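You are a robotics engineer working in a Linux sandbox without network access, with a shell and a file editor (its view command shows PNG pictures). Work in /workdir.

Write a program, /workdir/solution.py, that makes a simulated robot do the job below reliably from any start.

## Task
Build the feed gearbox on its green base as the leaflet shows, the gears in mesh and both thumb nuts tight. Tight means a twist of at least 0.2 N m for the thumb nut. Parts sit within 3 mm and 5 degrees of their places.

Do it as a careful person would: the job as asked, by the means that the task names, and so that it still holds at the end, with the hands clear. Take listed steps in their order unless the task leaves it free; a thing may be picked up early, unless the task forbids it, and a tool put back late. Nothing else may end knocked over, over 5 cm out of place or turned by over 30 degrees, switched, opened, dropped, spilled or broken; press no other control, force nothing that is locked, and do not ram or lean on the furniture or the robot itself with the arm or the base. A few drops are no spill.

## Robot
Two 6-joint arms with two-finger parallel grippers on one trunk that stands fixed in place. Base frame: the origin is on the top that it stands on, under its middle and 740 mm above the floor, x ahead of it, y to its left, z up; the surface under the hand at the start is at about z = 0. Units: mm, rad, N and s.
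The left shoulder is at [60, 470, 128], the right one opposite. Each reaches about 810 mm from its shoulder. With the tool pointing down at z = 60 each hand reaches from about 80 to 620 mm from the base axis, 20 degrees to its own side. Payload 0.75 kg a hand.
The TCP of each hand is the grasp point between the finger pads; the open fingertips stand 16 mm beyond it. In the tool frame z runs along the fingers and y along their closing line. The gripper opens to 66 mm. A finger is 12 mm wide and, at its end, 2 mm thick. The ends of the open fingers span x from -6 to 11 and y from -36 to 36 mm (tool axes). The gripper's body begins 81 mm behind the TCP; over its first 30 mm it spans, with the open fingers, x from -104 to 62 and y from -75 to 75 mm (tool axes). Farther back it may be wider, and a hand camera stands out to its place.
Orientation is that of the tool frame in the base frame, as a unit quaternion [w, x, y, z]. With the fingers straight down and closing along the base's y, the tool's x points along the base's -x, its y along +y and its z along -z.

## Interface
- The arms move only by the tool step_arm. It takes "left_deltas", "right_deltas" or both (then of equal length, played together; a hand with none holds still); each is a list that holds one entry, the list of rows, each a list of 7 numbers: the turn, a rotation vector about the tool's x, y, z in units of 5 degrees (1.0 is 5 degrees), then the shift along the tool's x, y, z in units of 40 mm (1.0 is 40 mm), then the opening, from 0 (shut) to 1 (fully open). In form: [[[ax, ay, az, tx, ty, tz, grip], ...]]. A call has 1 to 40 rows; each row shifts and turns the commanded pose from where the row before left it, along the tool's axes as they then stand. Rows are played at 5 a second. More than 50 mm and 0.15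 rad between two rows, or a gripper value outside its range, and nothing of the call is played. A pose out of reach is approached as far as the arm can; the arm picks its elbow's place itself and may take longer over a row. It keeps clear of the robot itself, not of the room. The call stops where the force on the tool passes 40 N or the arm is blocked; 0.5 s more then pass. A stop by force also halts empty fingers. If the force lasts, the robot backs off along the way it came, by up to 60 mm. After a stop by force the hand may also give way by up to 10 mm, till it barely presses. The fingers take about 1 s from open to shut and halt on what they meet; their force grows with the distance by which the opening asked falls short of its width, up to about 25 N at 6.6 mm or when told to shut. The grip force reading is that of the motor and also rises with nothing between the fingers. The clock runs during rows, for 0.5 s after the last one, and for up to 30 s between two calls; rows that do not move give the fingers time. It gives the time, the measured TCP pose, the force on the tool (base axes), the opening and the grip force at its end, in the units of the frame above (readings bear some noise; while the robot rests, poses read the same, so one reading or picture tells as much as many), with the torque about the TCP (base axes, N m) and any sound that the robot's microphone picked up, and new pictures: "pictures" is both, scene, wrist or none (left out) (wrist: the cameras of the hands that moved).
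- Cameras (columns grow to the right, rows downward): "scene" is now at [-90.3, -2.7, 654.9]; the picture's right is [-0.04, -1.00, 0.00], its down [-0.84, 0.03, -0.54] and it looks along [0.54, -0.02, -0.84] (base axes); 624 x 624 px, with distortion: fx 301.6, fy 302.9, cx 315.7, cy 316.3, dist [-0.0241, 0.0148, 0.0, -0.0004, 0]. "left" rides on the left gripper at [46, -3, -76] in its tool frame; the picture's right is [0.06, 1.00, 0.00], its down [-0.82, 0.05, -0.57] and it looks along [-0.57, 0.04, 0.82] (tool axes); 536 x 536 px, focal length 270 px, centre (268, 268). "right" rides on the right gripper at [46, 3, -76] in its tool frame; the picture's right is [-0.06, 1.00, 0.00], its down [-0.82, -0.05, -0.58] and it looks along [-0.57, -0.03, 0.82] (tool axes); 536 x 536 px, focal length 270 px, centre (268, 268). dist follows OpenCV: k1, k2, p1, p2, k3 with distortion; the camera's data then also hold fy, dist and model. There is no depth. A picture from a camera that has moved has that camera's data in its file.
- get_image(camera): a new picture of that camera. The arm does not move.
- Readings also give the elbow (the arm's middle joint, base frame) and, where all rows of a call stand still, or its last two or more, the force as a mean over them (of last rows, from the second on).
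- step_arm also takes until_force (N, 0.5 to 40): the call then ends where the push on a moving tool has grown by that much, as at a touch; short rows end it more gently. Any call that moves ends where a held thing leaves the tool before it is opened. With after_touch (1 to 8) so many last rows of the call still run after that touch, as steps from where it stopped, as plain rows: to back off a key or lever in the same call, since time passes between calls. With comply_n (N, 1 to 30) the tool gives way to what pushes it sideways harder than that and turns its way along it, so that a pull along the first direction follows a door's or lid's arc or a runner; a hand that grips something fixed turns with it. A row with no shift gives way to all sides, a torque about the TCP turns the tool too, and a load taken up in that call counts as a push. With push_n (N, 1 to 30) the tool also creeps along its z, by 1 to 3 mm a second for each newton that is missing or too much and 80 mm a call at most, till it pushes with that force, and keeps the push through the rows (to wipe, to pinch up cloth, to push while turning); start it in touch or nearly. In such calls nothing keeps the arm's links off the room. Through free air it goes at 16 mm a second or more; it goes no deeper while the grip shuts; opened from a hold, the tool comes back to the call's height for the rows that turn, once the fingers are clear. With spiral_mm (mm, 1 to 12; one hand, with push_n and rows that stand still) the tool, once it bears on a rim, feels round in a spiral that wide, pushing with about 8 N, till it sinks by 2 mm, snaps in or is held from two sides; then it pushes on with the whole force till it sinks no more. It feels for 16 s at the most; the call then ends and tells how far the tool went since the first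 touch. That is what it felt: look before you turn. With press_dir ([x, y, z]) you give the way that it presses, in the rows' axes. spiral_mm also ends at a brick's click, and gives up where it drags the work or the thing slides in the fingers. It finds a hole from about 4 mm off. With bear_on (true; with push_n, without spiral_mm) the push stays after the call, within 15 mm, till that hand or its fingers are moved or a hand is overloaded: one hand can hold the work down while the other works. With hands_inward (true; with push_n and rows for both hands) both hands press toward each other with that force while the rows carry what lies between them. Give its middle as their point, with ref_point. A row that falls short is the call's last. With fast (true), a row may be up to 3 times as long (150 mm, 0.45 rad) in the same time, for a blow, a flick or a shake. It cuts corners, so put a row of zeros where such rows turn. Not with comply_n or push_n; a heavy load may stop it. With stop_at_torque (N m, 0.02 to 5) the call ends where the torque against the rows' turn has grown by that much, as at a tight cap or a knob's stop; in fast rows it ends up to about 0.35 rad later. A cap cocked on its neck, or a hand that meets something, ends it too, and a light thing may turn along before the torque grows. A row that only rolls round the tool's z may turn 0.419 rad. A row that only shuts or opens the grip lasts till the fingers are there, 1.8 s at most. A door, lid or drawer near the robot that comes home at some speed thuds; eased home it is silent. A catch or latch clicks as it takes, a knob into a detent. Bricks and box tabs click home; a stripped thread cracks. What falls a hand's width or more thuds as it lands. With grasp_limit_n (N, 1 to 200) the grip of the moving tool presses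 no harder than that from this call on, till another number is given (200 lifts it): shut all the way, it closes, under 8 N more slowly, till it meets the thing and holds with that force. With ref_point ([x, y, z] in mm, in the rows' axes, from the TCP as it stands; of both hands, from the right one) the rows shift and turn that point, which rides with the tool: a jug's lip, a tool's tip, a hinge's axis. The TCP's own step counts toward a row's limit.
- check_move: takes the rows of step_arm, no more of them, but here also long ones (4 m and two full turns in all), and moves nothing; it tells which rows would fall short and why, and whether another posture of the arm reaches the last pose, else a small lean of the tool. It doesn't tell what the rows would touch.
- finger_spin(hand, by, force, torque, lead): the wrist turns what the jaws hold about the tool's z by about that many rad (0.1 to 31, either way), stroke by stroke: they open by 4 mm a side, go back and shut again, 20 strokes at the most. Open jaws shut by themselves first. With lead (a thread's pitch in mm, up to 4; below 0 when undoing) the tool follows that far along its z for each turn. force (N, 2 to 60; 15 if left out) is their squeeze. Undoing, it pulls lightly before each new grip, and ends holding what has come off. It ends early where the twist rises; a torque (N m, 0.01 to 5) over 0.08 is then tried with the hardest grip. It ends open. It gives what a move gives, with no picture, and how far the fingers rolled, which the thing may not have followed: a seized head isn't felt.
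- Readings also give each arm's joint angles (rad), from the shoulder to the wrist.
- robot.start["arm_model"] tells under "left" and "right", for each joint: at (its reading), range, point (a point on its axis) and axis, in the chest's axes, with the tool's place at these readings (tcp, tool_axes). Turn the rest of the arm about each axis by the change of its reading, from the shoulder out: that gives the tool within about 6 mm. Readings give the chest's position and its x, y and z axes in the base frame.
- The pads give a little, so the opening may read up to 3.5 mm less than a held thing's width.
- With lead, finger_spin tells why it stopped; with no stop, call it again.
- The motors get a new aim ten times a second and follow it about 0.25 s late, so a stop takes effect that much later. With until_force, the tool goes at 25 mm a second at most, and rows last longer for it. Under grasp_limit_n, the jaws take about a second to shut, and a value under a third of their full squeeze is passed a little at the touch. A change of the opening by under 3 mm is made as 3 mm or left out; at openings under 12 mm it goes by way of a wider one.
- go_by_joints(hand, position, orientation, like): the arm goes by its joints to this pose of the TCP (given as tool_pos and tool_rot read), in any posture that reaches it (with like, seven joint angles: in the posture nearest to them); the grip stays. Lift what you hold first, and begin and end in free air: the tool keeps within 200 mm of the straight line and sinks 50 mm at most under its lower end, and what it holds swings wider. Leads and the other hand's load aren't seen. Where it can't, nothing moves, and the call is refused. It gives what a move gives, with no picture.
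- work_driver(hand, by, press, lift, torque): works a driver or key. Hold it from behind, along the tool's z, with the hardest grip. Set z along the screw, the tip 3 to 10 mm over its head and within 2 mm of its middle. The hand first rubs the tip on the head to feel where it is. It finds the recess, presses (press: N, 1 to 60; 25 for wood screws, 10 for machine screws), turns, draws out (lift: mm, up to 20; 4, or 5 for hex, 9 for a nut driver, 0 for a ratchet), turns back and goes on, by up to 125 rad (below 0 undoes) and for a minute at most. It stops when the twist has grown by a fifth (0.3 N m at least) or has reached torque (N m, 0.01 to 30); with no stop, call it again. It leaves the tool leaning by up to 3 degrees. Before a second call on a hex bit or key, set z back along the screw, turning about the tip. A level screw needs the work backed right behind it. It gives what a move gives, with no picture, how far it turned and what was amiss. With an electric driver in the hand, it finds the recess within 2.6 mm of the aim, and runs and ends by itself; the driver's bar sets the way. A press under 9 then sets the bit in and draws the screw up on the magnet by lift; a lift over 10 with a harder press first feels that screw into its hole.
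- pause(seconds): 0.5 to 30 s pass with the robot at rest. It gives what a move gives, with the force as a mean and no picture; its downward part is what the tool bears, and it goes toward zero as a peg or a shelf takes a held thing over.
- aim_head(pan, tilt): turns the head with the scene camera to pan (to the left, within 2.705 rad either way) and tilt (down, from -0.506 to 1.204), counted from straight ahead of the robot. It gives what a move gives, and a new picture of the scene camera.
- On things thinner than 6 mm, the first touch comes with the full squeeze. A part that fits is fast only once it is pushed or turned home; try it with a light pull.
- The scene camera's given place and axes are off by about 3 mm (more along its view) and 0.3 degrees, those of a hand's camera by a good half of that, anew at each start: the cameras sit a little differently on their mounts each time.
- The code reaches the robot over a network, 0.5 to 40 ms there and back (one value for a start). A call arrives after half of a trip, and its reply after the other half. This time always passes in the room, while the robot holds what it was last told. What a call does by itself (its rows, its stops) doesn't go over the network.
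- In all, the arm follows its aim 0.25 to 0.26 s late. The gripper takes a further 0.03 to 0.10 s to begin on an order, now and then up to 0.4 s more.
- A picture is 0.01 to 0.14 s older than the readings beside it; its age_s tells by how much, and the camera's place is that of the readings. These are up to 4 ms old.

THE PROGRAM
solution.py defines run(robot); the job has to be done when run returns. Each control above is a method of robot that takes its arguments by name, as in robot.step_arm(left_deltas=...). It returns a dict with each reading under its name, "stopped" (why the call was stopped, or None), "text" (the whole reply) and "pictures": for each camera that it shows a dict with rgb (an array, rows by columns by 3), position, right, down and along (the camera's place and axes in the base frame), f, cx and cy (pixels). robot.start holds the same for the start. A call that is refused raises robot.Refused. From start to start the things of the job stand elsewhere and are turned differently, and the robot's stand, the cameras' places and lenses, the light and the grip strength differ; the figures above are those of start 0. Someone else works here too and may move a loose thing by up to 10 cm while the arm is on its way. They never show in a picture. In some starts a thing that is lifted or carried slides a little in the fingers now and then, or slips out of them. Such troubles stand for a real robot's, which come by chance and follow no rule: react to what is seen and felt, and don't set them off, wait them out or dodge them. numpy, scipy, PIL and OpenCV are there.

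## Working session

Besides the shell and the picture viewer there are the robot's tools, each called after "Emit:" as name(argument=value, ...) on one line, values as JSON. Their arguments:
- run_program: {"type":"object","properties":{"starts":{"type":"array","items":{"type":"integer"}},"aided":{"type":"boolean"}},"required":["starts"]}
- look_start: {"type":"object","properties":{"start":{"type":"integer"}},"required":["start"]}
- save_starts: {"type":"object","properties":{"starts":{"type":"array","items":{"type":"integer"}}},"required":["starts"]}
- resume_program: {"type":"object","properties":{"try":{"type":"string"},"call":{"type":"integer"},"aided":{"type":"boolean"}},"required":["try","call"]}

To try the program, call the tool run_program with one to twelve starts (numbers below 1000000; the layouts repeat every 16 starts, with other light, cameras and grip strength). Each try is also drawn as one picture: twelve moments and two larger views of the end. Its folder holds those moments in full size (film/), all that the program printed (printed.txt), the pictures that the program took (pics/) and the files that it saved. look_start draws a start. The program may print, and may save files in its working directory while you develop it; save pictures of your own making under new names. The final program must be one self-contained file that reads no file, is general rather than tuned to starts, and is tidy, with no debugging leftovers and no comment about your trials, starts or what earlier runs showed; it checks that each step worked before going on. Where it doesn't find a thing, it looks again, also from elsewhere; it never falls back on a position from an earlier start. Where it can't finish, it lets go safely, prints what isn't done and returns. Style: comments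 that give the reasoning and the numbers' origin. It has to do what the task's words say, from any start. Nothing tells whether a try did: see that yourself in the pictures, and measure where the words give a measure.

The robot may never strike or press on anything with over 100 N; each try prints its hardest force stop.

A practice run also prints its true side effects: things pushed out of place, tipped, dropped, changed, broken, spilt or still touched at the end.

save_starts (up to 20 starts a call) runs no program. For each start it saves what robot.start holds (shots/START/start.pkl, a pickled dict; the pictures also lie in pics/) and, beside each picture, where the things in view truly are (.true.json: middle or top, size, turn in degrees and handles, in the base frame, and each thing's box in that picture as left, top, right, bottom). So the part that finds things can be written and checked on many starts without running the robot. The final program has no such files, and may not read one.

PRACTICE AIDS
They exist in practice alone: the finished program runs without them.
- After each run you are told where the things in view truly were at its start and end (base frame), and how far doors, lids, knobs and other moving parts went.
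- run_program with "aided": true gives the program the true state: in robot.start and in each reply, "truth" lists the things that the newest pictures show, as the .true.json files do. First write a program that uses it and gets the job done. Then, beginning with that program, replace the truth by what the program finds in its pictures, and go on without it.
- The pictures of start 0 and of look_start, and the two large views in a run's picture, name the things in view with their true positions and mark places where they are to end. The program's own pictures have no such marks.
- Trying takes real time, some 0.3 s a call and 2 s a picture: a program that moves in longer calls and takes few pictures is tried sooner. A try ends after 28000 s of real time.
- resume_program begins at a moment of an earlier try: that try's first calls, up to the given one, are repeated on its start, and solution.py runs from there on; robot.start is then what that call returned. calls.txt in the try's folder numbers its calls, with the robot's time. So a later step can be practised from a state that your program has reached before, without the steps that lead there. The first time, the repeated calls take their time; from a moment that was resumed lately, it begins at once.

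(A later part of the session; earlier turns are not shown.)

```bash
cd /workdir; cat src/p3_parts.py src/p6_survey.py src/p7_bench.py
```

```text
# The holes for the shafts lie one centre distance apart, which is the sum of the pitch radii
# (26 + 14 mm) and 0.3 mm of backlash; the posts stand farther out on the same line.
HOLE_PITCH, POST_PITCH = 40.3, 92.0
BASE_TOP, POST_TOP, STUD_TOP = 22.0, 49.4, 69.0
BORE = 6.3
REST_TOP, RACK_TOP, BOARD_TOP = 20.0, 20.0, 10.0
# The rack holds the shafts in one row, 16 mm deep, and the bushes stand in another.
SLOT_FLOOR = RACK_TOP - 16
SLOTS = [(kind, (x, y, z)) for kind, y, z in [("shaft", 32, SLOT_FLOOR), ("bush", -32, RACK_TOP)]
         for x in (-56, 0, 56)]
LABEL = np.array([[x, -39.0, BASE_TOP] for x in (-20, 0, 20)])


def base_shape():
    shape = Shape().outline(109.7, 44.75, 10.3, BASE_TOP).box(110, 45, 0, BASE_TOP)
    for x in (-HOLE_PITCH, 0, HOLE_PITCH):
        shape.ring(BORE, BASE_TOP, x, step=1.2)
    for x in (-POST_PITCH, POST_PITCH):
        shape.cylinder(8.9, BASE_TOP, POST_TOP, x).barrel(3.8, POST_TOP, STUD_TOP - 1, x).ring(2.8, STUD_TOP, x)
    for y in (-43.2, -35.1):
        shape.line([-34.3, y, BASE_TOP], [34.3, y, BASE_TOP])
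    return shape


def plate_shape():
    shape = Shape().outline(107, 17.7, 6.6, 10).box(107, 18, 0, 10)
    for x, radius in [(-POST_PITCH, 4.3), (-HOLE_PITCH, 9), (0, 9), (HOLE_PITCH, 9), (POST_PITCH, 4.3)]:
        shape.ring(radius, 10, x, step=1.2)
    return shape


def pinion_from_the_side():
    """Its teeth show as stripes along the axis, however they stand."""
    shape = Shape().barrel(15, 0, 12).ring(14.5, 0, step=4).barrel(10, 12, 26).ring(10, 26)
    for angle in np.arange(14) * np.pi / 7:
        shape.line(15.5 * heading(angle), 15.5 * heading(angle) + 12 * UP, 3)
    return shape


def nut_from_the_side():
    """So do its knurls."""
    shape = Shape().cylinder(13.55, 5.5, 17).barrel(8, 0, 5.5).ring(8, 0).bore(4.25, 17)
    for angle in np.arange(16) * np.pi / 8:
        shape.line(13.55 * heading(angle) + 6 * UP, 13.55 * heading(angle) + 16.5 * UP, 2)
    return shape


def leaflet_shape():
    """A card 420 mm wide and 265 mm high that leans back from its front edge on the x axis."""
    shape = Shape().line([-210, 0, 1], [210, 0, 1], 8)
    for x in (-210, 210):
        shape.line([x, 0, 1], [x, 100, 197], 8)
    for bottom in range(0, 265, 25):
        front = 0.51 * (bottom + 25)
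        shape.box(210, (195 - front) / 2, bottom, min(bottom + 25, 270), y=(195 + front) / 2)
    return shape


SHAPES = {
    "base": base_shape(),
    "plate": plate_shape(),
    "shaft": Shape().barrel(6, 0, 66.8).ring(4.8, 68, step=0.8).ring(6, 66.8, step=1.0).ring(6, 1.8, step=1.0),
    "double gear": Shape(26).wheel(26, 0, 12, np.pi / 26).wheel(14, 14, 26).bore(BORE, 26),
    "pinion": Shape(14).wheel(14, 0, 12).barrel(10, 12, 26).ring(10, 26).bore(BORE, 26),
    "output gear": Shape(26).wheel(26, 0, 12, np.pi / 26).bore(BORE, 12),
    "collar": Shape().cylinder(9.6, 0, 14).bore(BORE, 14),
    "bush": Shape().cylinder(11.55, 10, 20).cylinder(8.5, 0, 10).bore(BORE, 20),
    "nut": Shape().cylinder(13.55, 5.5, 17).cylinder(8, 0, 5.5).bore(4.25, 17),
    "rack": Shape().outline(85, 60, 4, 20).box(85, 60, 0, 20),
    "board": Shape().outline(105, 75, 4, 10).box(105, 75, 0, 10),
    "rest": Shape().box(80, 28, 0, 20),
    "leaflet": leaflet_shape(),
    "pole": Shape().barrel(58, 0, 45).barrel(45, 45, 130, -5).barrel(40, 130, 260, -35).barrel(40, 260, 400, -65),
    "foot": Shape().barrel(108, 0, 20).barrel(70, 20, 170).box(90, 70, 0, 70, x=-110),
}

# The angles from upright at which a part that has fallen can come to rest, by its outline and
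# its centre of mass. Shaft, collar and output gear are the same either way up; the plate stays flat.
TUMBLES = {"shaft": [90], "collar": [90], "bush": [73, 90, 180], "nut": [46, 90, 180],
           "pinion": [90, 113, 180], "double gear": [180, 131]}
# From the side a part shows little but its outline, which any straight edge can mimic; its colour tells them apart.
OUTLINES = SHAPES | {"shaft": Shape().barrel(6, 0, 68).ring(5.4, 68).ring(5.4, 0),
                     "pinion": pinion_from_the_side(), "nut": nut_from_the_side()}
COLOURS = {"pinion": (-0.5, 1.5, -1), "bush": (-0.5, 1.5, -1), "collar": (1, -1, 0), "nut": (-1, 0, 0.4)}
END_FOR_END = pose(68 * UP, turn([0, np.pi, 0]))


def looks_of(kind, frame):
    """The shape whose edges a part in this pose shows to a camera above it."""
    return (OUTLINES if 38 < lean_of(frame) / DEG < 150 else SHAPES)[kind]


def leeway(kind, lean):
    """Let go so far from a position of rest, a part falls into it. By their centres of mass, the double
    gear on its rim tips over at 6 degrees, a standing shaft at 8, a bush at 35 and the pinion at 55."""
    if kind == "shaft" or (kind == "double gear" and 0 < abs(lean) < 3):
        return 4 * DEG
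    return (42 if kind == "pinion" and not lean else 20) * DEG


def resting(kind, place, lean=0.0, bearing=0.0):
    """The pose of a part that rests with its middle over a place, its top leaning toward the bearing."""
    axes = turn(bearing * UP) @ turn([0, lean, 0])
    corners = SHAPES[kind].corners()
    middle = axes @ (corners[:, 2].max() / 2 * UP)
    return pose(np.subtract(place, [middle[0], middle[1], (corners @ axes[2]).min()]), axes)


# ======================================================================================
# The survey: the head camera's picture, redrawn as a chart of the table from above.
# It tells where things are within about 5 mm; the hand cameras then identify and measure.
# ======================================================================================

class Chart:
    CELL, LEVEL = 2.0, 12.0                 # mm a cell; the height at which it is true to scale
    CORNER, CELLS = np.array([-60.0, -560.0]), (560, 350)   # the area that the hands reach

    def __init__(self, view):
        self.view = view
        cells = np.stack(np.meshgrid(np.arange(self.CELLS[1]), np.arange(self.CELLS[0])), -1)
        logs = np.log(cv2.GaussianBlur(view.rgb, (0, 0), 0.7) + 6)
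        # The palest seventh of the picture is the white wall and the leaflet: that sets white.
        logs -= np.median(logs[logs.min(2) > np.percentile(logs.min(2), 85)], 0)
        red, green, blue = cv2.split(view.sample(logs, view.project(self.place(cells))))
        # Against white, the table reads about 0.22 red, 0.4 yellow and -0.4 bright; the pale
        # boards 0.1, 0.2 and -0.1; steel and paper 0 and 0; the base -0.33 red.
        self.red, self.yellow, self.bright = red - green, green - blue, green
        self.free = np.uint8(view.shows(view.project(self.place(cells))))

    def place(self, cells):
        flat = self.CORNER + self.CELL * np.asarray(cells)
        return np.concatenate([flat, np.full(flat.shape[:-1] + (1,), self.LEVEL)], -1)

    def cell(self, points):
        """The cells in which points of any height appear."""
        return (self.view.on_level(self.view.project(points), self.LEVEL)[..., :2] - self.CORNER) / self.CELL

    def raised(self, cell, height):
        return self.view.on_level(self.view.project(self.place(cell)), height)

    def strike(self, thing):
        """Takes what a known thing covers out of the search."""
        cells = self.cell(carry(thing.pose, thing.shape.corners()))
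        hull = cv2.convexHull(np.clip(cells, -2000, 2000).astype(np.int32))
        cv2.polylines(cv2.fillConvexPoly(self.free, hull, 0), [hull], True, 0, 5)

    def best_box(self, feature, length, width, height, yaws, sides=(0, 1, 2, 3)):
        """The rectangle whose inside outdoes the strips along these sides by most: (contrast, pose)."""
        feature = cv2.resize(np.where(self.free, feature, np.median(feature)).astype(np.float32), None,
                             fx=0.5, fy=0.5, interpolation=cv2.INTER_AREA)
        long, wide, strip, best = round(length / 4), round(width / 4), 3, (-np.inf, None)
        for yaw in yaws:
            matrix = cv2.getRotationMatrix2D((feature.shape[1] / 2, feature.shape[0] / 2), yaw / DEG, 1)
            matrix[:, 2] += 170 - np.array(feature.shape[::-1]) / 2
            turned = cv2.warpAffine(feature, matrix, (340, 340), borderValue=float(np.median(feature)))
            ends, flanks = cv2.blur(turned, (strip, wide)), cv2.blur(turned, (long, strip))
            strips = [np.roll(flanks, (wide + strip) // 2 + 1, 0), np.roll(ends, (long + strip) // 2 + 1, 1),
                      np.roll(ends, -((long + strip) // 2 + 1), 1), np.roll(flanks, -((wide + strip) // 2 + 1), 0)]
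            strips = np.array([strips[side] for side in sides])
            contrast = cv2.blur(turned, (long, wide)) - (strips.max(0) + strips.mean(0)) / 2
            y, x = np.unravel_index(contrast.argmax(), contrast.shape)
            if contrast[y, x] > best[0]:
                cell = 2 * cv2.invertAffineTransform(matrix) @ [x, y, 1] + 0.5
                best = contrast[y, x], upright(self.raised(cell, height) * [1, 1, 0], yaw)
        return best

    def spots(self, feature, radius, least):
        """Cells at which a disc of this radius outdoes its surround, as (contrast, cell), best first."""
        distance = np.hypot(*np.mgrid[-22:23, -22:23]) * self.CELL
        disc, ring = distance < radius, (distance > radius + 5) & (distance < radius + 13)
        contrast = cv2.filter2D(np.float32(feature * self.free), -1, disc / disc.sum() - ring / ring.sum())
        peaks = np.argwhere((contrast == ndimage.maximum_filter(contrast, int(radius) + 3)) & (contrast > least))
        return sorted(((contrast[y, x], np.array([x, y])) for y, x in peaks), key=lambda spot: -spot[0])

    def ground(self, layer):
        """What the table would read without the small parts: its median over 110 mm."""
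        usual = np.median(layer[self.free > 0])
        levels = np.uint8(ramp(np.where(self.free, layer, usual), -2, 1) * 255)
        return np.maximum(cv2.medianBlur(levels, 55) / 85 - 2, usual - 0.1)

    def find_large(self, kind):
        """The rough pose of the base, the leaflet, the plate, the rack or the board, or None."""
        neutral = ramp(np.abs(self.red) + np.abs(self.yellow), 0.3, 0.08) * ramp(self.bright, -0.9, -0.6)
        pale = np.clip(self.bright - self.yellow - self.red, -1.1, -0.25)
        half_turn = np.arange(-180, 0, 4) * DEG
        search, least = {
            "base": ((ramp(self.red, 0, -0.2), 220, 90, 15, half_turn), 0.4),
            "leaflet": ((neutral, 420, 24, 0, np.arange(-140, -38, 3) * DEG, (0, 1, 2)), 0.3),
            "plate": ((neutral, 214, 40, 27, half_turn), 0.35),
            "board": ((pale, 210, 150, 10, half_turn), 0.2),
            "rack": ((pale, 170, 120, 18, half_turn), 0.15)}[kind]
        contrast, frame = self.best_box(*search)
        if contrast < least:
            return None
        return frame @ pose([0, -12 * (kind == "leaflet"), REST_TOP * (kind == "plate")])

    def measure(self, kind, rough, others=()):
        return self.view.locate(SHAPES[kind], spun(rough, [-2 * DEG, 0, 2 * DEG]),
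                                spread([6, 6, 0.1], [0.05, 0.05, 3]), 12, others, (2, 1.5, 1.5))

    def yellowest(self, points):
        cells = np.clip(self.cell(points).astype(int), 0, np.array(self.CELLS[::-1]) - 1)
        return ndimage.maximum_filter(cv2.blur(self.yellow, (3, 3)), 7)[cells[:, 1], cells[:, 0]].mean()

    def find_small(self):
        """Spots that may be small parts, as (the kinds that it may be, likeliest first; cell)."""
        red, yellow, bright = (layer - self.ground(layer) for layer in (self.red, self.yellow, self.bright))
        steel = np.maximum(ramp(self.yellow + self.red, 0.16, 0.06), ramp(bright, -0.4, -0.8))
        found = []
        for kinds, feature, radius, least in [
                (("collar",), ramp(red - np.maximum(yellow, 0) / 2, 0.05, 0.25), 9, 0.3),
                (("pinion", "bush"), ramp(yellow, 0.1, 0.45), 12, 0.25),
                (("output gear", "double gear"), steel, 26, 0.6),
                (("nut", "shaft"), steel, 12, 0.4)]:
            for _, cell in self.spots(feature, radius, least):
                if all(np.linalg.norm(cell - other) * self.CELL > (34 if "gear" in names[0] else 20)
                       for names, other in found):
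                    found.append((kinds, cell))
        # Of the two large wheels the double gear is the brighter, though glare can deceive.
        wheels = [k for k, (kinds, _) in enumerate(found) if "gear" in kinds[0]]
        shine = cv2.blur(self.bright, (17, 17))
        if wheels:
            brightest = max(wheels, key=lambda k: shine[tuple(found[k][1][::-1])])
            found[brightest] = found[brightest][0][::-1], found[brightest][1]
        return found

    def changes(self, earlier):
        """Cells at which something small has come or gone since an earlier chart, the clearest first."""
        steps = [self.red - earlier.red, self.yellow - earlier.yellow, (self.bright - earlier.bright) / 2]
        change = sum(np.abs(cv2.blur(step - np.median(step), (3, 3))) for step in steps)
        return [cell for _, cell in self.spots(np.minimum(change, 0.5), 11, 0.08)]


def ramp(values, zero, one):
    return np.clip((values - zero) / (one - zero), 0, 1)


# ======================================================================================
# The bench: both arms, and all that is known about the things on the table.
# ======================================================================================

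class Bench:
    def __init__(self, robot):
        self.robot = robot
        self.arms = [Arm(robot, "left"), Arm(robot, "right")]
        self.robot_parts = [Thing("pole", pose())] + [Thing("foot", pose(arm.shoulder * [1, 1, 0])) for arm in self.arms]
        self.large = {}         # base, leaflet, rack, board, the plate and its rest
        self.loose = []         # small parts that are not built in
        self.fitted = []        # parts on the base
        self.slots = list(SLOTS)    # places in the rack that no hand camera has looked at yet
        self.identified = []    # loose parts that a hand camera has seen
        self.dismissed = []     # spots at which it saw none
        self.suspects = []      # where a part that has fallen may be
        self.fallen = {}        # the kinds of which one has fallen, and where
        self.failed_grips = []
        self.chart = None
        self.place = None       # where the part that is being worked on belongs
        self.doubts = []        # what has been done but could not be confirmed

    @property
    def base(self):
        return self.large["base"]

    def things(self, *without):
        everything = self.robot_parts + list(self.large.values()) + self.loose + self.fitted
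        return [thing for thing in everything if thing not in without]

    def near(self, point, *without):
        """The things about a point that may hide edges, as (shape, pose)."""
        return [(thing.shape, thing.pose) for thing in self.things(*without, *self.robot_parts)
                if np.linalg.norm(thing.pose[:3, 3] - point) < max(140, 60 + thing.size)]

    def nearest_arm(self, point):
        return min(self.arms, key=lambda arm: np.linalg.norm(arm.shoulder - point))

    def travel(self, arm, target, **options):
        """Takes a hand to a true pose. The arms share the middle of the table, so only one is out at a time."""
        self.park(next(other for other in self.arms if other is not arm))
        self.sweep(arm, target, **options)

    def sweep(self, arm, target, **options):
        goal, reached = arm.angles_for(target)
        if not reached:
            raise Trouble(f"the {arm.side} hand can't reach its goal")
        arm.follow(route(arm, self.things(), goal), **options)

    def park(self, arm):
        """Folds the arm ahead of its own foot, clear of the other arm and the head camera's view."""
        berth, here = (pose(arm.shoulder * [1, 1, 0] + 230 * heading(bearing) + 215 * UP, hand_axes(bearing))
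                       for bearing in (0.0, arm.bearing(arm.tool[:3, 3])))
        if np.linalg.norm(arm.tool[:3, 3] - berth[:3, 3]) > 60:
            # Before the first survey nothing is known, so the hand draws in before it swings.
            for target in [berth] if self.large else [here, berth]:
                self.sweep(arm, target)

    # ---------------------------------------------------------------- the survey

    def survey(self, pan=0.0, tilt=1.0):
        """Looks over the whole table and renews what is known about everything not built in."""
        for arm in self.arms:
            self.park(arm)
        chart = Chart(View(self.robot.aim_head(pan=pan, tilt=tilt)["pictures"]["scene"]))
        for thing in self.robot_parts:
            chart.strike(thing)
        for arm in self.arms:
            if arm.lost:
                self.suspect(chart, *arm.lost)
            arm.lost = None
        self.chart = chart
        taken = [part.kind for part in self.fitted + [arm.part for arm in self.arms] if part]
        for kind in ("leaflet", "base", "plate"):
            if kind not in taken:
                self.renew(chart, kind)
            if kind in self.large:
                chart.strike(self.large[kind])
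        if "plate" in self.large and "rest" not in self.large:
            self.large["rest"] = Thing("rest", self.large["plate"].pose @ pose([0, 0, -REST_TOP]))
        bare = chart.free.copy()
        for kind in ("board", "rack"):
            self.renew(chart, kind)
            if kind in self.large:
                chart.strike(self.large[kind])
        chart.free = bare
        rack = self.large.get("rack")
        self.loose = self.identified + [Thing(kind, rack.pose @ pose(place)) for kind, place in self.slots if rack]
        for thing in self.loose + self.fitted:
            chart.strike(thing)
        spotted = [self.interpret(chart, kinds, cell) for kinds, cell in chart.find_small()]
        self.loose += [thing for thing in spotted if not self.was_dismissed(thing.middle)]

    def survey_afresh(self):
        self.identified, self.dismissed = [], []
        self.survey()

    def was_dismissed(self, point):
        return any(np.linalg.norm(point - spot) < 12 for spot in self.dismissed)

    def suspect(self, chart, part, point):
        """Lists where a part may have come to rest that slipped out at this point: where it was
        taken from, wherever the table has changed since, and under the point."""
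        changed_spots = [self.interpret(chart, (part.kind,), cell) for cell in chart.changes(self.chart)]
        self.suspects = [part] + [thing for thing in changed_spots if np.linalg.norm(thing.middle - part.middle) > 20
                                  and np.linalg.norm((thing.middle - point)[:2]) < 250][:4]
        self.suspects.append(Thing(part.kind, pose([*point[:2], self.support(point)])))
        self.fallen[part.kind] = point * [1, 1, 0]
        trace("suspects", None, (), [t.pose[:3, 3].astype(int).tolist() for t in self.suspects])

    def renew(self, chart, kind):
        """Keeps a large thing's pose while its edges are still there, else searches for it."""
        known = self.large.get(kind)
        hiding = [(thing.shape, thing.pose) for thing in self.fitted]
        if known:
            check = chart.measure(kind, known.pose, hiding)
            if check.score > 0.6 * known.score:
                if np.linalg.norm((check.pose - known.pose)[:2, 3]) > 6:
                    self.move(known, check.pose)
                return
        rough = chart.find_large(kind)
        if rough is None:
            return
        sighting = chart.measure(kind, rough)
        either = spun(sighting.pose, [0, np.pi])
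        # The base's yellow label and the rack's brass bushes tell which way round they stand.
        marks = {"base": LABEL, "rack": [place for name, place in SLOTS if name == "bush"]}.get(kind)
        if known or marks is None:
            frame = min(either, key=lambda f: abs(wrap(yaw_of(f) - yaw_of(known.pose if known else rough))))
        else:
            frame = max(either, key=lambda f: chart.yellowest(carry(f, marks)))
        if not known:
            self.large[kind] = Thing(kind, frame)
            self.large[kind].score = sighting.score
        elif sighting.score > check.score + 0.1:
            self.move(known, frame)

    def move(self, thing, frame):
        """Notes a thing's new pose. The base is not fixed to the table; what is built on it goes along."""
        change = frame @ inverse(thing.pose)
        for moved in [thing] + self.fitted * (thing.kind == "base"):
            moved.pose = change @ moved.pose
            moved.pose[:3, :3] = square_axes(moved.pose[:3, :3])

    def interpret(self, chart, kinds, cell):
        """The thing that a spot of the chart stands for. No part's visible middle is over 15 mm high."""
        middle = min(SHAPES[kinds[0]].corners()[:, 2].max() * 0.6, 15)
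        level = self.support(chart.raised(cell, middle + 5), 8)
        return Thing(kinds[0], pose(chart.raised(cell, level + middle) - middle * UP), kinds)

    def support(self, point, margin=0.0):
        """The height of what a small part at this point would stand on."""
        for kind, top in [("base", BASE_TOP), ("rack", RACK_TOP), ("rest", REST_TOP), ("board", BOARD_TOP)]:
            if kind in self.large:
                thing = self.large[kind]
                if thing.shape.distance(carry(inverse(thing.pose), [[point[0], point[1], top / 2]]))[0] < margin:
                    return top
        return 0.0

    # ---------------------------------------------------------------- calibration

    def calibrate(self, arm, wanted=6):
        """The readings are off by degrees, mostly through the joints' zeros. Pictures of the
        base from postures as unlike as possible tell those errors; the fingers tell the mount's."""
        centre = carry(self.base.pose, [0, 0, BASE_TOP])
        mounts, taken = [], []
        for _ in range(2 * wanted):
            # The first pictures are taken from afar, where the errors can't make the hand touch.
            far = len(arm.sightings) < 2
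            tools = np.array([aimed(arm, centre, arm.bearing(centre) + yaw * DEG, tilt * DEG, distance)
                              for yaw in range(-120, 121, 15) for tilt in (-15, 0, 15, 30)
                              for distance in ([320, 360] if far else [230, 270])])
            angles, good = within_reach(arm, tools)
            good &= room_for_hand(self.things(), tools, FULL_GAP) > (30 if far else 20)
            # The fingers hide least of the base where it lies across the picture.
            merit = np.abs(tools[:, :3, 1] @ self.base.pose[:3, 0]) * (2 if far else 0.3)
            if taken:
                merit += np.linalg.norm((angles[:, None] - taken) * [1, 2, 2, 1, 1, 0.5], axis=2).min(1)
            choice = np.where(good, merit, -1).argmax()
            if not good[choice]:
                break
            with contextlib.suppress(Trouble):      # a picture from where the hand has got to does as well
                self.travel(arm, tools[choice], pictures="wrist")
            taken.append(angles[choice])
            view = arm.look()
            change, score = arm.check_mount(view)
            mounts += [(score, change)] if score > 0.5 else []
            starts = [self.base.pose, Chart(view).find_large("base")]
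            sighting = clearest(view.fit(self.base.shape, upright(start[:3, 3] + lift * UP, self.base_yaw(start)),
                                         spread(40, 8), reaches=(12, 9, 6, 4, 3, 2, 1.5, 1.5))
                                for start in starts if start is not None for lift in (-12, 0, 12))
            trace(f"calibrate {arm.side}", view, [(self.base.shape, sighting.pose)], sighting.score,
                  change_between(self.base.pose, sighting.pose) * [1, 1, 1, 57, 57, 57], change[:3], score)
            if sighting.score > 0.55:
                arm.learn(view, sighting, self.base.pose, spread(0.1, 0.02))
            if len(arm.sightings) == wanted:
                break
        if len(arm.sightings) < 3 or not mounts:
            raise Trouble(f"the {arm.side} hand's camera could not make out the base")
        clearest_three = sorted(mounts, key=lambda mount: -mount[0])[:3]
        arm.set_mount(np.median([change for _, change in clearest_three], 0))
        self.park(arm)

    def base_yaw(self, frame):
        return yaw_of(self.base.pose) + wrap(yaw_of(frame) - yaw_of(self.base.pose), np.pi)


def aimed(arm, point, yaw, tilt, distance):
    """A tool pose whose camera sees the point at this distance, in the strip of its picture
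    that the fingers leave free, which lies 12 degrees from the tool's axis."""
    axes = hand_axes(yaw, tilt)
    return pose(point - axes @ (arm.mount[:3, 3] + distance * np.array([-np.sin(0.21), 0, np.cos(0.21)])), axes)
```

```bash
cd /workdir; cat src/p8_grips.py; cat dev/sumry.sh; cat dev/tr.py | head -80
```

```text
# ======================================================================================
# Grips: how the fingers stand to a part, chosen to suit both where it lies and where it goes.
# ======================================================================================

# Width between the pads, and the height on the part's axis of the pinch, which lies 6 mm
# above the fingertips. Each height keeps the tips about 3 mm over what lies below them.
GRIPS = {"shaft": (12, 50), "double gear": (31.5, 21.5), "pinion": (20, 22), "collar": (19, 9.5),
         "output gear": (55.5, 9), "plate": (36, 8.5), "bush": (23, 17.5), "nut": (27, 12.5)}
# A part that has tumbled is taken where it is widest, so that the fingers can swing round it.
TURNING_GRIPS = {kind: (width, height - 2) for kind, (width, height) in GRIPS.items()} | {
    "pinion": (31.5, 8), "double gear": (55.5, 8)}
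TILTS = np.array([0, 10, -10, 20, -20, 30, -30, 40, -40, 50]) * DEG
SWINGS = np.arange(-60, 66, 5) * DEG    # the tilts at which a hand may turn a fallen part over
LOOK_HEIGHT = 50.0      # from so far above its grip the hand camera sees a part clear of the fingers


def pinch_point(kind):
    """The pads' middle lies 1.5 mm or more off the tool's axis, but a nut has to turn about that axis."""
    return np.array([0.5 if kind == "nut" else 1.5, 0.0, 10.0])


def grip_pose(kind, yaw, tilt):
    """The tool's pose in the part's frame."""
    axes = hand_axes(yaw, tilt)
    lowest_corner = 6 * np.cos(tilt) + 5 * abs(np.sin(tilt))
    return pose((GRIPS[kind][1] + max(lowest_corner - 6, 0)) * UP - axes @ pinch_point(kind), axes)


def yaws_for(kind):
    """The hand's yaws in the part's frame. On teeth, each pad bridges a gap and rests on two."""
    count, first = {"plate": (2, 0), "double gear": (14, 0), "output gear": (26, 0.5)}.get(kind, (24, 0))
    return (np.arange(count) + first) * 2 * np.pi / count


def level_grips(kind, frame, yaws, tilts):
    """Tool poses whose closing line is level, however the part lies, with the fingertips 2 mm or
    more over what it rests on."""
    axes = np.array([hand_axes(yaw, tilt) for tilt in tilts for yaw in yaws])
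    tools = np.array([pose(carry(frame, TURNING_GRIPS[kind][1] * UP) - a @ pinch_point(kind), a) for a in axes])
    tips = (tools[:, 2] @ [[-2, 7], [0, 0], [16, 16], [1, 1]]).min(1)
    tools[:, 2, 3] += np.maximum(carry(frame, SHAPES[kind].corners())[:, 2].min() + 2 - tips, 0)
    return tools


def open_gap(kind, side_room):
    return min(GRIPS[kind][0] + 2 * side_room, FULL_GAP)


def turning_gap(kind):
    """A part that has fallen often lies close to something else, so the fingers open less."""
    return TURNING_GRIPS[kind][0] + 8


def taking_gap(part):
    return turning_gap(part.kind) if part.tumbled else open_gap(part.kind, 7)


def ease(arm, things, tools, gap, rise, least=0.0):
    """How well the arm can work at each tool pose and up to `rise` mm above it: the room to spare
    up to 8 mm, less a charge for a leaning hand and awkward joints; minus infinity where it can't."""
    column = np.repeat(tools[:, None], 4, 1)
    column[..., 2, 3] += np.linspace(0, rise, 4)
    value = np.full(len(tools), -np.inf)
    tilt, slant = np.arccos(np.clip(-tools[:, 2, 2], -1, 1)), np.abs(tools[:, 2, 1])
    good = (tilt < 75 * DEG) & (slant < 0.4)
    if good.any():
        angles, reached = within_reach(arm, column[good][:, [0, -1]])
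        angles = angles[reached.all(1)]
        good[good] = reached.all(1)
    if good.any():
        room = room_for_hand(things, column[good], gap)
        awkward = (0.4 * np.abs(angles[..., 5]) + 4 * np.maximum(np.abs(angles[..., 5]) - 2.3, 0)
                   + np.abs(angles[..., 3]) + 8 * np.maximum(np.abs(angles[..., 2] - 1.55) - 0.75, 0)
                   + 0.2 * np.maximum(20 - arm.off_foot(angles), 0)).max(1)
        # The room under the fingertips is small by design, so it only has to be there.
        merit = 4 * np.minimum(room[:, 0], 1.5) + np.minimum(room[:, 1:].min(1), 8)
        value[good] = np.where(room.min(1) > least, merit - awkward - 3 * tilt[good] - 30 * slant[good], -np.inf)
    return value


class Place:
    """Where a part is to be set down, on the table or in the frame of the base, and how far
    above that it first meets the rim or the tip that guides it."""

    def __init__(self, kind, frame, base=None, depth=0.0):
        self.kind, self.frame, self.base, self.depth = kind, frame, base, depth
        self.rise = depth + 24      # the height from which the hand looks before it comes down
        # A nut is turned by rolling the wrist. The steepest tilt only serves to fetch a part from near the arm's foot.
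        self.tilts = TILTS[:1 if kind == "nut" else -1] if base else TILTS

    @property
    def pose(self):
        return self.base.pose @ self.frame if self.base else self.frame


def turned_like(frame, other):
    """The frame, turned about its own axis to the other's yaw."""
    return pose(frame[:3, 3], swing(other[:3, 2], frame[:3, 2]) @ other[:3, :3])


def is_hole(view, point):
    """Seen from above, a hole has the edges of a shaft's top. But it is darker than what lies
    round it and no bluer, whereas steel reads at least a quarter bluer than the rack or the table."""
    middle, around = (np.median(view.sample(view.rgb, view.project([point + radius * heading(k) for k in range(12)])), 0)
                      for radius in (2, 12))
    red, _, blue = np.log((middle + 6) / (around + 6))
    return blue < -0.4 and blue - red < 0.1


def convincing(kind, sighting):
    """Clutter agrees by up to 0.3 with a level ring of teeth or an outline of the right colour, by
    0.45 with plain circles, and by 0.1 more once these may lean."""
    lean = lean_of(sighting.pose) / DEG
    if lean < 10:
        return sighting.score > (0.36 if SHAPES[kind].teeth else 0.47)
    if "gear" in kind:
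        return sighting.score > 0.42 and sighting.count > 100
    return sighting.score > (0.42 if kind in COLOURS and 38 < lean < 150 else 0.55)


def sight(view, kind, expected, doubt, reach, others):
    """Finds a part within `reach` mm of its expected pose, whichever way its teeth stand."""
    shape = looks_of(kind, expected)
    found = view.locate(shape, spun(expected, shape.phases()), doubt, reach, others)
    if kind == "shaft" and is_hole(view, carry(found.pose, 68 * UP)):
        found.score = 0.0
    if kind == "double gear":
        # The large wheel fits after every tooth, but the small one only after half a turn.
        turned = spun(found.pose, np.arange(13) * np.pi / 13)
        best = max(turned, key=lambda frame: view.agreement(frame, *view.visible_edges(shape, frame, others)))
        found = view.fit(shape, best, doubt, others, turned_like(expected, best), best[:3, 3], (2, 1.5, 1.5))
    return found
#!/bin/bash
# one summary per try
for d in /workdir/runs/$1*; do echo "== $(basename $d) $(grep -c DONE $d/trace.txt) $(tail -1 $d/calls.txt | cut -d' ' -f1-2)"; grep -a "TROUBLE\|SLID\|MISSED\|LEDGE\|JAMMED\|HIGH\|FAILED\|Error\|Trouble:" $d/trace.txt | sed 's/  */ /g' | cut -c1-${2:-150} | head -${3:-8}; done
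# development tracing (stripped from the final build)
_N=[0];LOG=[];_T0=time.time();SAVE=True
def trace(tag,view=None,items=(),*vals):
    _N[0]+=1
    txt=' '.join(f'{v:.2f}' if isinstance(v,(float,np.floating)) else str(v) for v in vals)
    open('trace.txt','a').write(f'{_N[0]:03d} c{CALLS[0]} {tag} {txt}\n')
    if view is not None and SAVE:
        os.makedirs('tr',exist_ok=True)
        cv2.imwrite(f'tr/{_N[0]:03d}.jpg',label(draw(view,items,sc=2),f'{_N[0]} {tag}'),[1,88])
        pickle.dump(dict(tag=tag,picture=view.picture,camera=view.camera,blind=np.packbits(view.blind),items=[(next((k for k,s in SHAPES.items() if s is it[0]),None),it[1]) for it in items],truth=TRUTH[0]),open(f'tr/{_N[0]:03d}.pkl','wb'))
CALLS=[0];TRUTH=[None]
class Spy:
    def __init__(s,robot): s._r=robot;s.start=robot.start;s.Refused=robot.Refused
    def __getattr__(s,n):
        f=getattr(s._r,n)
        def g(**k):
            r=f(**k);CALLS[0]+=1
            if r.get('truth'): TRUTH[0]=r['truth']
            return r
        return g
def loadtr(f):
    d=pickle.load(open(f,'rb'));v=View(d['picture'],d['camera']);v.blind=np.unpackbits(d['blind'])[:v.blind.size].reshape(v.blind.shape)>0;return v,d
def trace_move(arm,start,path,lead):
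    pickle.dump(dict(side=arm.side,call=CALLS[0],start=start,path=np.array(path),lead=lead,slack=arm.slack,end=arm.angles,cmd=arm.solve(arm.command,arm.angles)[0],clock=arm.reply['clock'],force=arm.reply[arm.side+'_wrist_force'],part=arm.part.kind if arm.part else None),open('moves.pkl','ab'))
sys.path.insert(0,'/workdir/dev');import ckpt
def trace_state(tag,*o):
    ckpt.G=globals();os.makedirs('ck',exist_ok=True);ckpt.save(o,f'ck/{CALLS[0]:03d}_{tag}.pkl')
def load_state(f,robot):
    ckpt.G=globals();return ckpt.load(f,robot)
def truly(kind,F):
    if not TRUTH[0]: return ''
    c=carry(F,[0,0,SHAPES[kind].corners()[:,2].max()/2]);L=[t for t in truth_list({'truth':TRUTH[0]}) if KINDS[t['name']]==kind]
    if not L: return 'T none'
    t=min(L,key=lambda t:np.linalg.norm(t['centre']-c));return f"T{(t['centre']-c).round().astype(int).tolist()} tilt {t['tilt']}"
def trace_pose(tag,b,arm,place):
    F=inverse(place.pose)@arm.tool@arm.hold
    trace(tag,None,(),F[:3,3],lean_of(F)/DEG,np.array(arm.reply[arm.side+'_wrist_force']))
def trace_short(arm,commands,reply,short):
    if short or (reply['stopped'] and 'torque grew' not in reply['stopped']):
        q=arm.solve(np.array(commands),arm.angles)[0]
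        trace('SHORT',None,(),arm.side,arm.off_foot(q).round(),q[-1].round(2),arm.angles.round(2),commands[-1][:3,3].round(),reply['text'].split('\n')[0][:260])
        pickle.dump((arm.side,commands,q,reply['text']),open('short.pkl','ab'))
```

```bash
cd /workdir; cat src/p1_geometry.py src/p5_room.py
```

```text
"""Builds the feed gearbox on its green base, in the leaflet's order.

The arms read several mm and degrees off and the fits have a few tenths of a mm of play, so the
work is steered by pictures and finished by feel:
- The head camera charts the table. Each arm is calibrated on pictures of the base.
- A hand camera measures each part by fitting a model of its edges: where it lies, how it sits
  in the fingers, and where it is over the base.
- The soft arm feels the part onto its shaft or into its hole, and a last picture confirms the seat.
- The nuts are turned down stroke by stroke, and the wrist's torque tells when they are tight.
A part that slips out is looked for, stood up if it has tumbled, and taken again.
"""

import contextlib
import copy
import functools
import itertools

import cv2
import numpy as np
from scipy import ndimage
from scipy.optimize import least_squares
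from scipy.spatial.transform import Rotation

# ======================================================================================
# Poses: 4 x 4 matrices in mm. A small change is six numbers: shift, then rotation vector.
# ======================================================================================

DEG = np.pi / 180
UP = np.array([0.0, 0.0, 1.0])


def turn(vector):
    return cv2.Rodrigues(np.asarray(vector, float))[0]


def turn_vector(matrix):
    return Rotation.from_matrix(matrix).as_rotvec()


def pose(position=(0, 0, 0), axes=None):
    result = np.eye(4)
    result[:3, 3] = position
    if axes is not None:
        result[:3, :3] = axes
    return result


def upright(position, yaw=0.0):
    return pose(position, turn([0, 0, yaw]))


def inverse(frame):
    return pose(-frame[:3, :3].T @ frame[:3, 3], frame[:3, :3].T)


def carry(frame, points):
    return np.asarray(points, float) @ frame[:3, :3].T + frame[:3, 3]


def shifted(frame, shift):
    return pose(frame[:3, 3] + shift, frame[:3, :3])


def spun(frame, yaws):
    """The frame, turned about its own z by each of these angles."""
    return np.array([frame @ upright([0, 0, 0], yaw) for yaw in yaws])


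def changed(frame, change, pivot=None):
    """The frame after a small change, which turns it about the pivot (its origin if none)."""
    pivot = frame[:3, 3] if pivot is None else pivot
    spin = turn(change[3:])
    return pose(pivot + spin @ (frame[:3, 3] - pivot) + change[:3], spin @ frame[:3, :3])


def change_between(start, end, pivot=None):
    pivot = start[:3, 3] if pivot is None else pivot
    spin = end[:3, :3] @ start[:3, :3].T
    return np.r_[end[:3, 3] - pivot - spin @ (start[:3, 3] - pivot), turn_vector(spin)]


def square_axes(matrix):
    """The rotation nearest to a matrix whose entries were rounded."""
    left, _, right = np.linalg.svd(np.asarray(matrix, float))
    return left @ right


def unit(vector):
    return vector / np.maximum(np.linalg.norm(vector, axis=-1, keepdims=True), 1e-9)


def swing(start, end):
    """The shortest rotation that takes one direction to another."""
    axis = np.cross(unit(start), unit(end))
    return turn(unit(axis) * np.arctan2(np.linalg.norm(axis), unit(start) @ unit(end)))


def yaw_of(frame):
    return np.arctan2(frame[1, 0], frame[0, 0])


def lean_of(frame):
    return np.arccos(np.clip(frame[2, 2], -1, 1))


def wrap(angle, period=2 * np.pi):
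    return (angle + period / 2) % period - period / 2


def heading(angle):
    return np.array([np.cos(angle), np.sin(angle), 0.0])


def hand_axes(yaw, tilt=0.0):
    """Fingers down, the hand camera looking along the yaw, the fingertips tilted that way."""
    return turn([0, 0, yaw]) @ turn([0, -tilt, 0]) @ np.diag([-1.0, 1.0, -1.0])


def spread(shift, angle, axes=None):
    """Covariance of a small change from its standard deviations (mm, degrees) along axes."""
    sigma = np.r_[np.broadcast_to(shift, 3), np.broadcast_to(angle, 3) * DEG]
    both = np.kron(np.eye(2), np.eye(3) if axes is None else axes)
    return both @ np.diag(sigma ** 2) @ both.T


# ======================================================================================
# Shapes: the edges that a camera sees of a thing, and the solids that hide or obstruct.
# Each stands on z = 0 of its own frame. Sizes were measured in hand-camera pictures.
# ======================================================================================

class Shape:
    def __init__(self, teeth=0):
        self.points = np.zeros((0, 3))
        self.tangents = np.zeros((0, 3))
        self.barrels = []   # x, y, radius, bottom, top: their outline depends on the view
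        self.faces = []     # edges at z = 0, bottom, top: they show at the end that faces the camera
        self.rounds = []    # x, y, core radius, outer radius, bottom, top
        self.boxes = []     # x, y, half length in x, in y, bottom, top
        self.teeth = teeth

    def edge(self, points, tangents):
        self.points = np.vstack([self.points, points])
        self.tangents = np.vstack([self.tangents, unit(np.asarray(tangents, float))])
        return self

    def line(self, start, end, step=4.0):
        start, end = np.array(start, float), np.array(end, float)
        count = max(1, round(np.linalg.norm(end - start) / step))
        along = (np.arange(count)[:, None] + 0.5) / count
        return self.edge(start + along * (end - start), np.tile(end - start, (count, 1)))

    def ring(self, radius, z, x=0.0, y=0.0, first=0.0, sweep=2 * np.pi, step=1.6):
        count = max(2, round(radius * sweep / step))
        angle = first + (np.arange(count) + 0.5) * sweep / count
        cos, sin = np.cos(angle), np.sin(angle)
        return self.edge(np.c_[x + radius * cos, y + radius * sin, np.full(count, z)],
                         np.c_[-sin, cos, np.zeros(count)])

    def barrel(self, radius, bottom, top, x=0.0, y=0.0):
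        self.barrels.append((x, y, radius, bottom, top))
        self.rounds.append((x, y, radius, radius, bottom, top))
        return self

    def cylinder(self, radius, bottom, top, x=0.0, y=0.0):
        return self.barrel(radius, bottom, top, x, y).ring(radius, top, x, y).ring(radius, bottom, x, y)

    def bore(self, radius, top):
        return self.ring(radius, top, step=1.0).ring(radius, 0, step=1.0)

    def outline(self, half_x, half_y, corner, z, step=4.0):
        """A rectangle with round corners."""
        x, y = half_x - corner, half_y - corner
        for k, (side_x, side_y) in enumerate([(1, 1), (-1, 1), (-1, -1), (1, -1)]):
            self.ring(corner, z, side_x * x, side_y * y, k * np.pi / 2, np.pi / 2, 3.0)
        for side in (-1, 1):
            self.line([side * half_x, -y, z], [side * half_x, y, z], step)
            self.line([-x, side * half_y, z], [x, side * half_y, z], step)
        return self

    def box(self, half_x, half_y, bottom, top, x=0.0, y=0.0):
        self.boxes.append((x, y, half_x, half_y, bottom, top))
        return self

    def wheel(self, teeth, bottom, top, first=0.0):
        """A spur wheel of module 2, so that its pitch radius in mm equals its number of teeth."""
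        face, flank = Shape(), np.array([[teeth - 2.3, 1.35, 0], [teeth - 0.3, 1.5, 0], [teeth + 1.9, 0.5, 0]])
        for k in range(teeth):
            angle = first + 2 * np.pi * k / teeth
            for side in (1, -1):
                corners = flank * [1, side, 1] @ turn([0, 0, angle]).T
                face.edge((corners[1:] + corners[:-1]) / 2, corners[1:] - corners[:-1])
            face.ring(teeth - 2.6, 0, first=angle + 0.7 * np.pi / teeth, sweep=0.6 * np.pi / teeth)
        self.faces.append((face, bottom, top))
        self.rounds.append((0, 0, teeth - 2.5, teeth + 2, bottom, top))
        return self

    def phases(self):
        """Yaws that cover one pitch of the teeth."""
        return np.arange(4) * np.pi / 2 / self.teeth if self.teeth else [0.0]

    def edges(self, eye):
        """Points and tangents of all edges, for a camera at this place in the shape's frame."""
        points, tangents = [self.points], [self.tangents]
        for face, bottom, top in self.faces:
            level = (top if 2 * eye[2] > bottom + top else bottom) * UP
            # Seen edge-on, a face would agree with any straight line, so then fewer of its points count.
            every = max(1, round(0.5 / max(abs(unit(eye - level)[2]), 0.05)))
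            points.append(face.points[::every] + level)
            tangents.append(face.tangents[::every])
        for x, y, radius, bottom, top in self.barrels:
            distance = np.hypot(eye[0] - x, eye[1] - y)
            if distance < 1.3 * radius:
                continue
            count = max(2, round((top - bottom) * distance / np.linalg.norm(eye - [x, y, top]) / 1.6))
            heights = bottom + (top - bottom) * (np.arange(count)[:, None] + 0.5) / count
            for side in (-1, 1):
                angle = np.arctan2(eye[1] - y, eye[0] - x) + side * np.arccos(radius / distance)
                points.append([x, y, 0] + radius * heading(angle) + heights * UP)
                tangents.append(np.tile(UP, (count, 1)))
        return np.vstack(points), np.vstack(tangents)

    def hides(self, points, eye, margin):
        """Which points the solids hide from the eye. The margin widens them; a shape that is
        tested against its own edges gets a negative one, and then teeth do not count."""
        ray = eye - points
        ray[np.abs(ray) < 1e-6] = 1e-6
        hidden = np.zeros(len(points), bool)

        def span(axis, low, high):
            ends = (np.array([[low], [high]]) - points[:, axis]) / ray[:, axis]
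            return np.maximum(ends.min(0), 0), np.minimum(ends.max(0), 1)

        for x, y, core, outer, bottom, top in self.rounds:
            enter, leave = span(2, bottom + 0.3, top - 0.3)
            offset, flat = points[:, :2] - [x, y], ray[:, :2]
            nearest = np.clip(-(offset * flat).sum(1) / (flat ** 2).sum(1), enter, leave)
            miss = np.linalg.norm(offset + nearest[:, None] * flat, axis=1)
            hidden |= (enter < leave) & (miss < (core if margin < 0 else outer) + margin)
        for x, y, half_x, half_y, bottom, top in self.boxes:
            spans = np.array([span(0, x - half_x - margin, x + half_x + margin),
                              span(1, y - half_y - margin, y + half_y + margin),
                              span(2, bottom + 0.3, top - 0.3)])
            hidden |= spans[:, 0].max(0) < spans[:, 1].min(0)
        return hidden

    def corners(self):
        """Points round the top and bottom of every solid."""
        rims = [[x, y, z] + outer * heading(angle) for x, y, _, outer, *levels in self.rounds
                for z in levels for angle in np.arange(12) * np.pi / 6]
        sides = [[x + along * half_x, y + side * half_y, z] for x, y, half_x, half_y, *levels in self.boxes
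                 for z in levels for side in (-1, 0, 1) for along in np.linspace(-1, 1, 15)]
        return np.array(rims + sides)

    def distance(self, points):
        """Distance from each point to the nearest solid, negative inside."""
        nearest = np.full(len(points), np.inf)
        for solid, is_round in [(s, True) for s in self.rounds] + [(s, False) for s in self.boxes]:
            x, y, first, second, bottom, top = solid
            offset = points[:, :2] - [x, y]
            sideways = (np.linalg.norm(offset, axis=1, keepdims=True) - second if is_round
                        else np.abs(offset) - [first, second])
            beyond = np.c_[sideways, np.abs(points[:, 2] - (bottom + top) / 2) - (top - bottom) / 2]
            nearest = np.minimum(nearest, np.linalg.norm(np.maximum(beyond, 0), axis=1)
                                 + np.minimum(beyond.max(1), 0))
        return nearest


# ======================================================================================
# The room that the hands move in: what stands where, and routes that keep clear of it.
# ======================================================================================

# The least height of the TCP on a detour and its greatest distance from the shoulder, in mm.
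DETOURS = [(0, 900), (120, 900), (160, 900), (160, 520), (210, 450), (210, 330), (280, 330)]
# How far a detour's ends are moved ahead and toward the shoulder, to get round the head's pole.
SIDESTEPS = [(0, 0), (50, 0), (0, 60), (110, 0), (60, 60)]


class Thing:
    def __init__(self, kind, frame, kinds=None):
        self.become(kind, frame, kinds)

    def become(self, kind, frame, kinds=None):
        self.kind, self.pose, self.shape = kind, frame, SHAPES[kind]
        self.kinds = kinds or (kind,)       # what it may be, as long as no hand camera has seen it
        self.size = np.linalg.norm(self.shape.corners(), axis=1).max()

    @property
    def middle(self):
        return carry(self.pose, self.shape.corners()[:, 2].max() / 2 * UP)

    @property
    def tumbled(self):
        return lean_of(self.pose) > 38 * DEG


def clearance(things, points):
    """Distance of each point from the nearest thing or the table, up to 40 mm."""
    flat = points.reshape(-1, 3)
    nearest = np.minimum(flat[:, 2], 40.0)
    for thing in things:
        close = ((flat - thing.pose[:3, 3]) ** 2).sum(1) < (thing.size + 40) ** 2
        if close.any():
            nearest[close] = np.minimum(nearest[close], thing.shape.distance(carry(inverse(thing.pose), flat[close])))
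    return nearest.reshape(points.shape[:-1])


def room_for_hand(things, tools, gap, load=None):
    """The least room to spare (mm) for the hand, and the points of its load, at each tool pose."""
    points, needs = hand_points(gap)
    if load is not None:
        points, needs = np.vstack([points, load]), np.r_[needs, np.ones(len(load))]
    points = points @ tools[..., :3, :3].swapaxes(-1, -2) + tools[..., None, :3, 3]
    return (clearance(things, points) - needs).min(-1)


def within_reach(arm, tools):
    """Readings for these true poses, and whether they keep off the foot and the joints' limits,
    and off the stretched elbow and the straight wrist, where the arm can't be steered."""
    angles, reached = arm.angles_for(tools)
    inside = ((angles > arm.limits[0] + 0.15) & (angles < arm.limits[1] - 0.15)).all(-1)
    return angles, reached & inside & (arm.off_foot(angles) > 0) & (angles[..., 2] > 0.45) & (angles[..., 4] > 0.3)


def route(arm, things, goal):
    """Readings that lead to the goal's: straight across if that is clear by 15 mm (or by what
    the ends have), else by way of points higher up, nearer to the shoulder or farther from the pole."""
    both = np.array([arm.angles, goal])
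    ends, gap = arm.true_tool(both), max(arm.gap, arm.opening)
    load = carry(arm.hold, arm.part.shape.corners()) if arm.part else None

    def room_at(angles):
        return np.minimum(room_for_hand(things, arm.true_tool(angles), gap, load), arm.off_foot(angles) + 3)

    spare, best = room_at(both), (np.inf, None)
    for (ahead, inward), (height, farthest) in itertools.product(SIDESTEPS, DETOURS):
        vias = ends.copy()
        vias[:, 0, 3] += ahead
        outward = (vias[:, :3, 3] - arm.shoulder) * [1, 1, 0]
        reach = np.linalg.norm(outward, axis=1, keepdims=True)
        # A hand that is close to its foot first moves straight away from it.
        cramped = np.maximum(30 - arm.off_foot(both), 0)[:, None]
        vias[:, :3, 3] += unit(outward) * (cramped - np.maximum(reach - farthest, inward * (reach > 280)))
        vias[:, 2, 3] = np.maximum(vias[:, 2, 3], height)
        (first, last), reached = arm.angles_for(vias, both)
        if not reached.all():
            continue
        legs = [leg for leg in [(arm.angles, first), (first, last), (last, goal)] if np.abs(leg[1] - leg[0]).max() > 3e-3]
        path = np.vstack([arm.arc(*leg) for leg in legs] or [goal])
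        passed = np.vstack([path, (path + np.vstack([arm.angles, path[:-1]])) / 2])
        away = np.linalg.norm(arm.true_tool(passed)[:, None, :3, 3] - ends[:, :3, 3], axis=2)
        lack = (np.minimum((spare + 0.2 * away).min(1) - 2, 15) - room_at(passed)).max()
        best = min(best, (lack, path), key=lambda option: option[0])
        if lack <= 0:
            break
    if best[0] > 8:
        raise Trouble(f"the {arm.side} hand has no clear way")
    return best[1]


class Trouble(Exception):
    """Something that a step could not overcome."""


def first_of(options, complaint):
    for option in options:
        return option
    raise Trouble(complaint)
```

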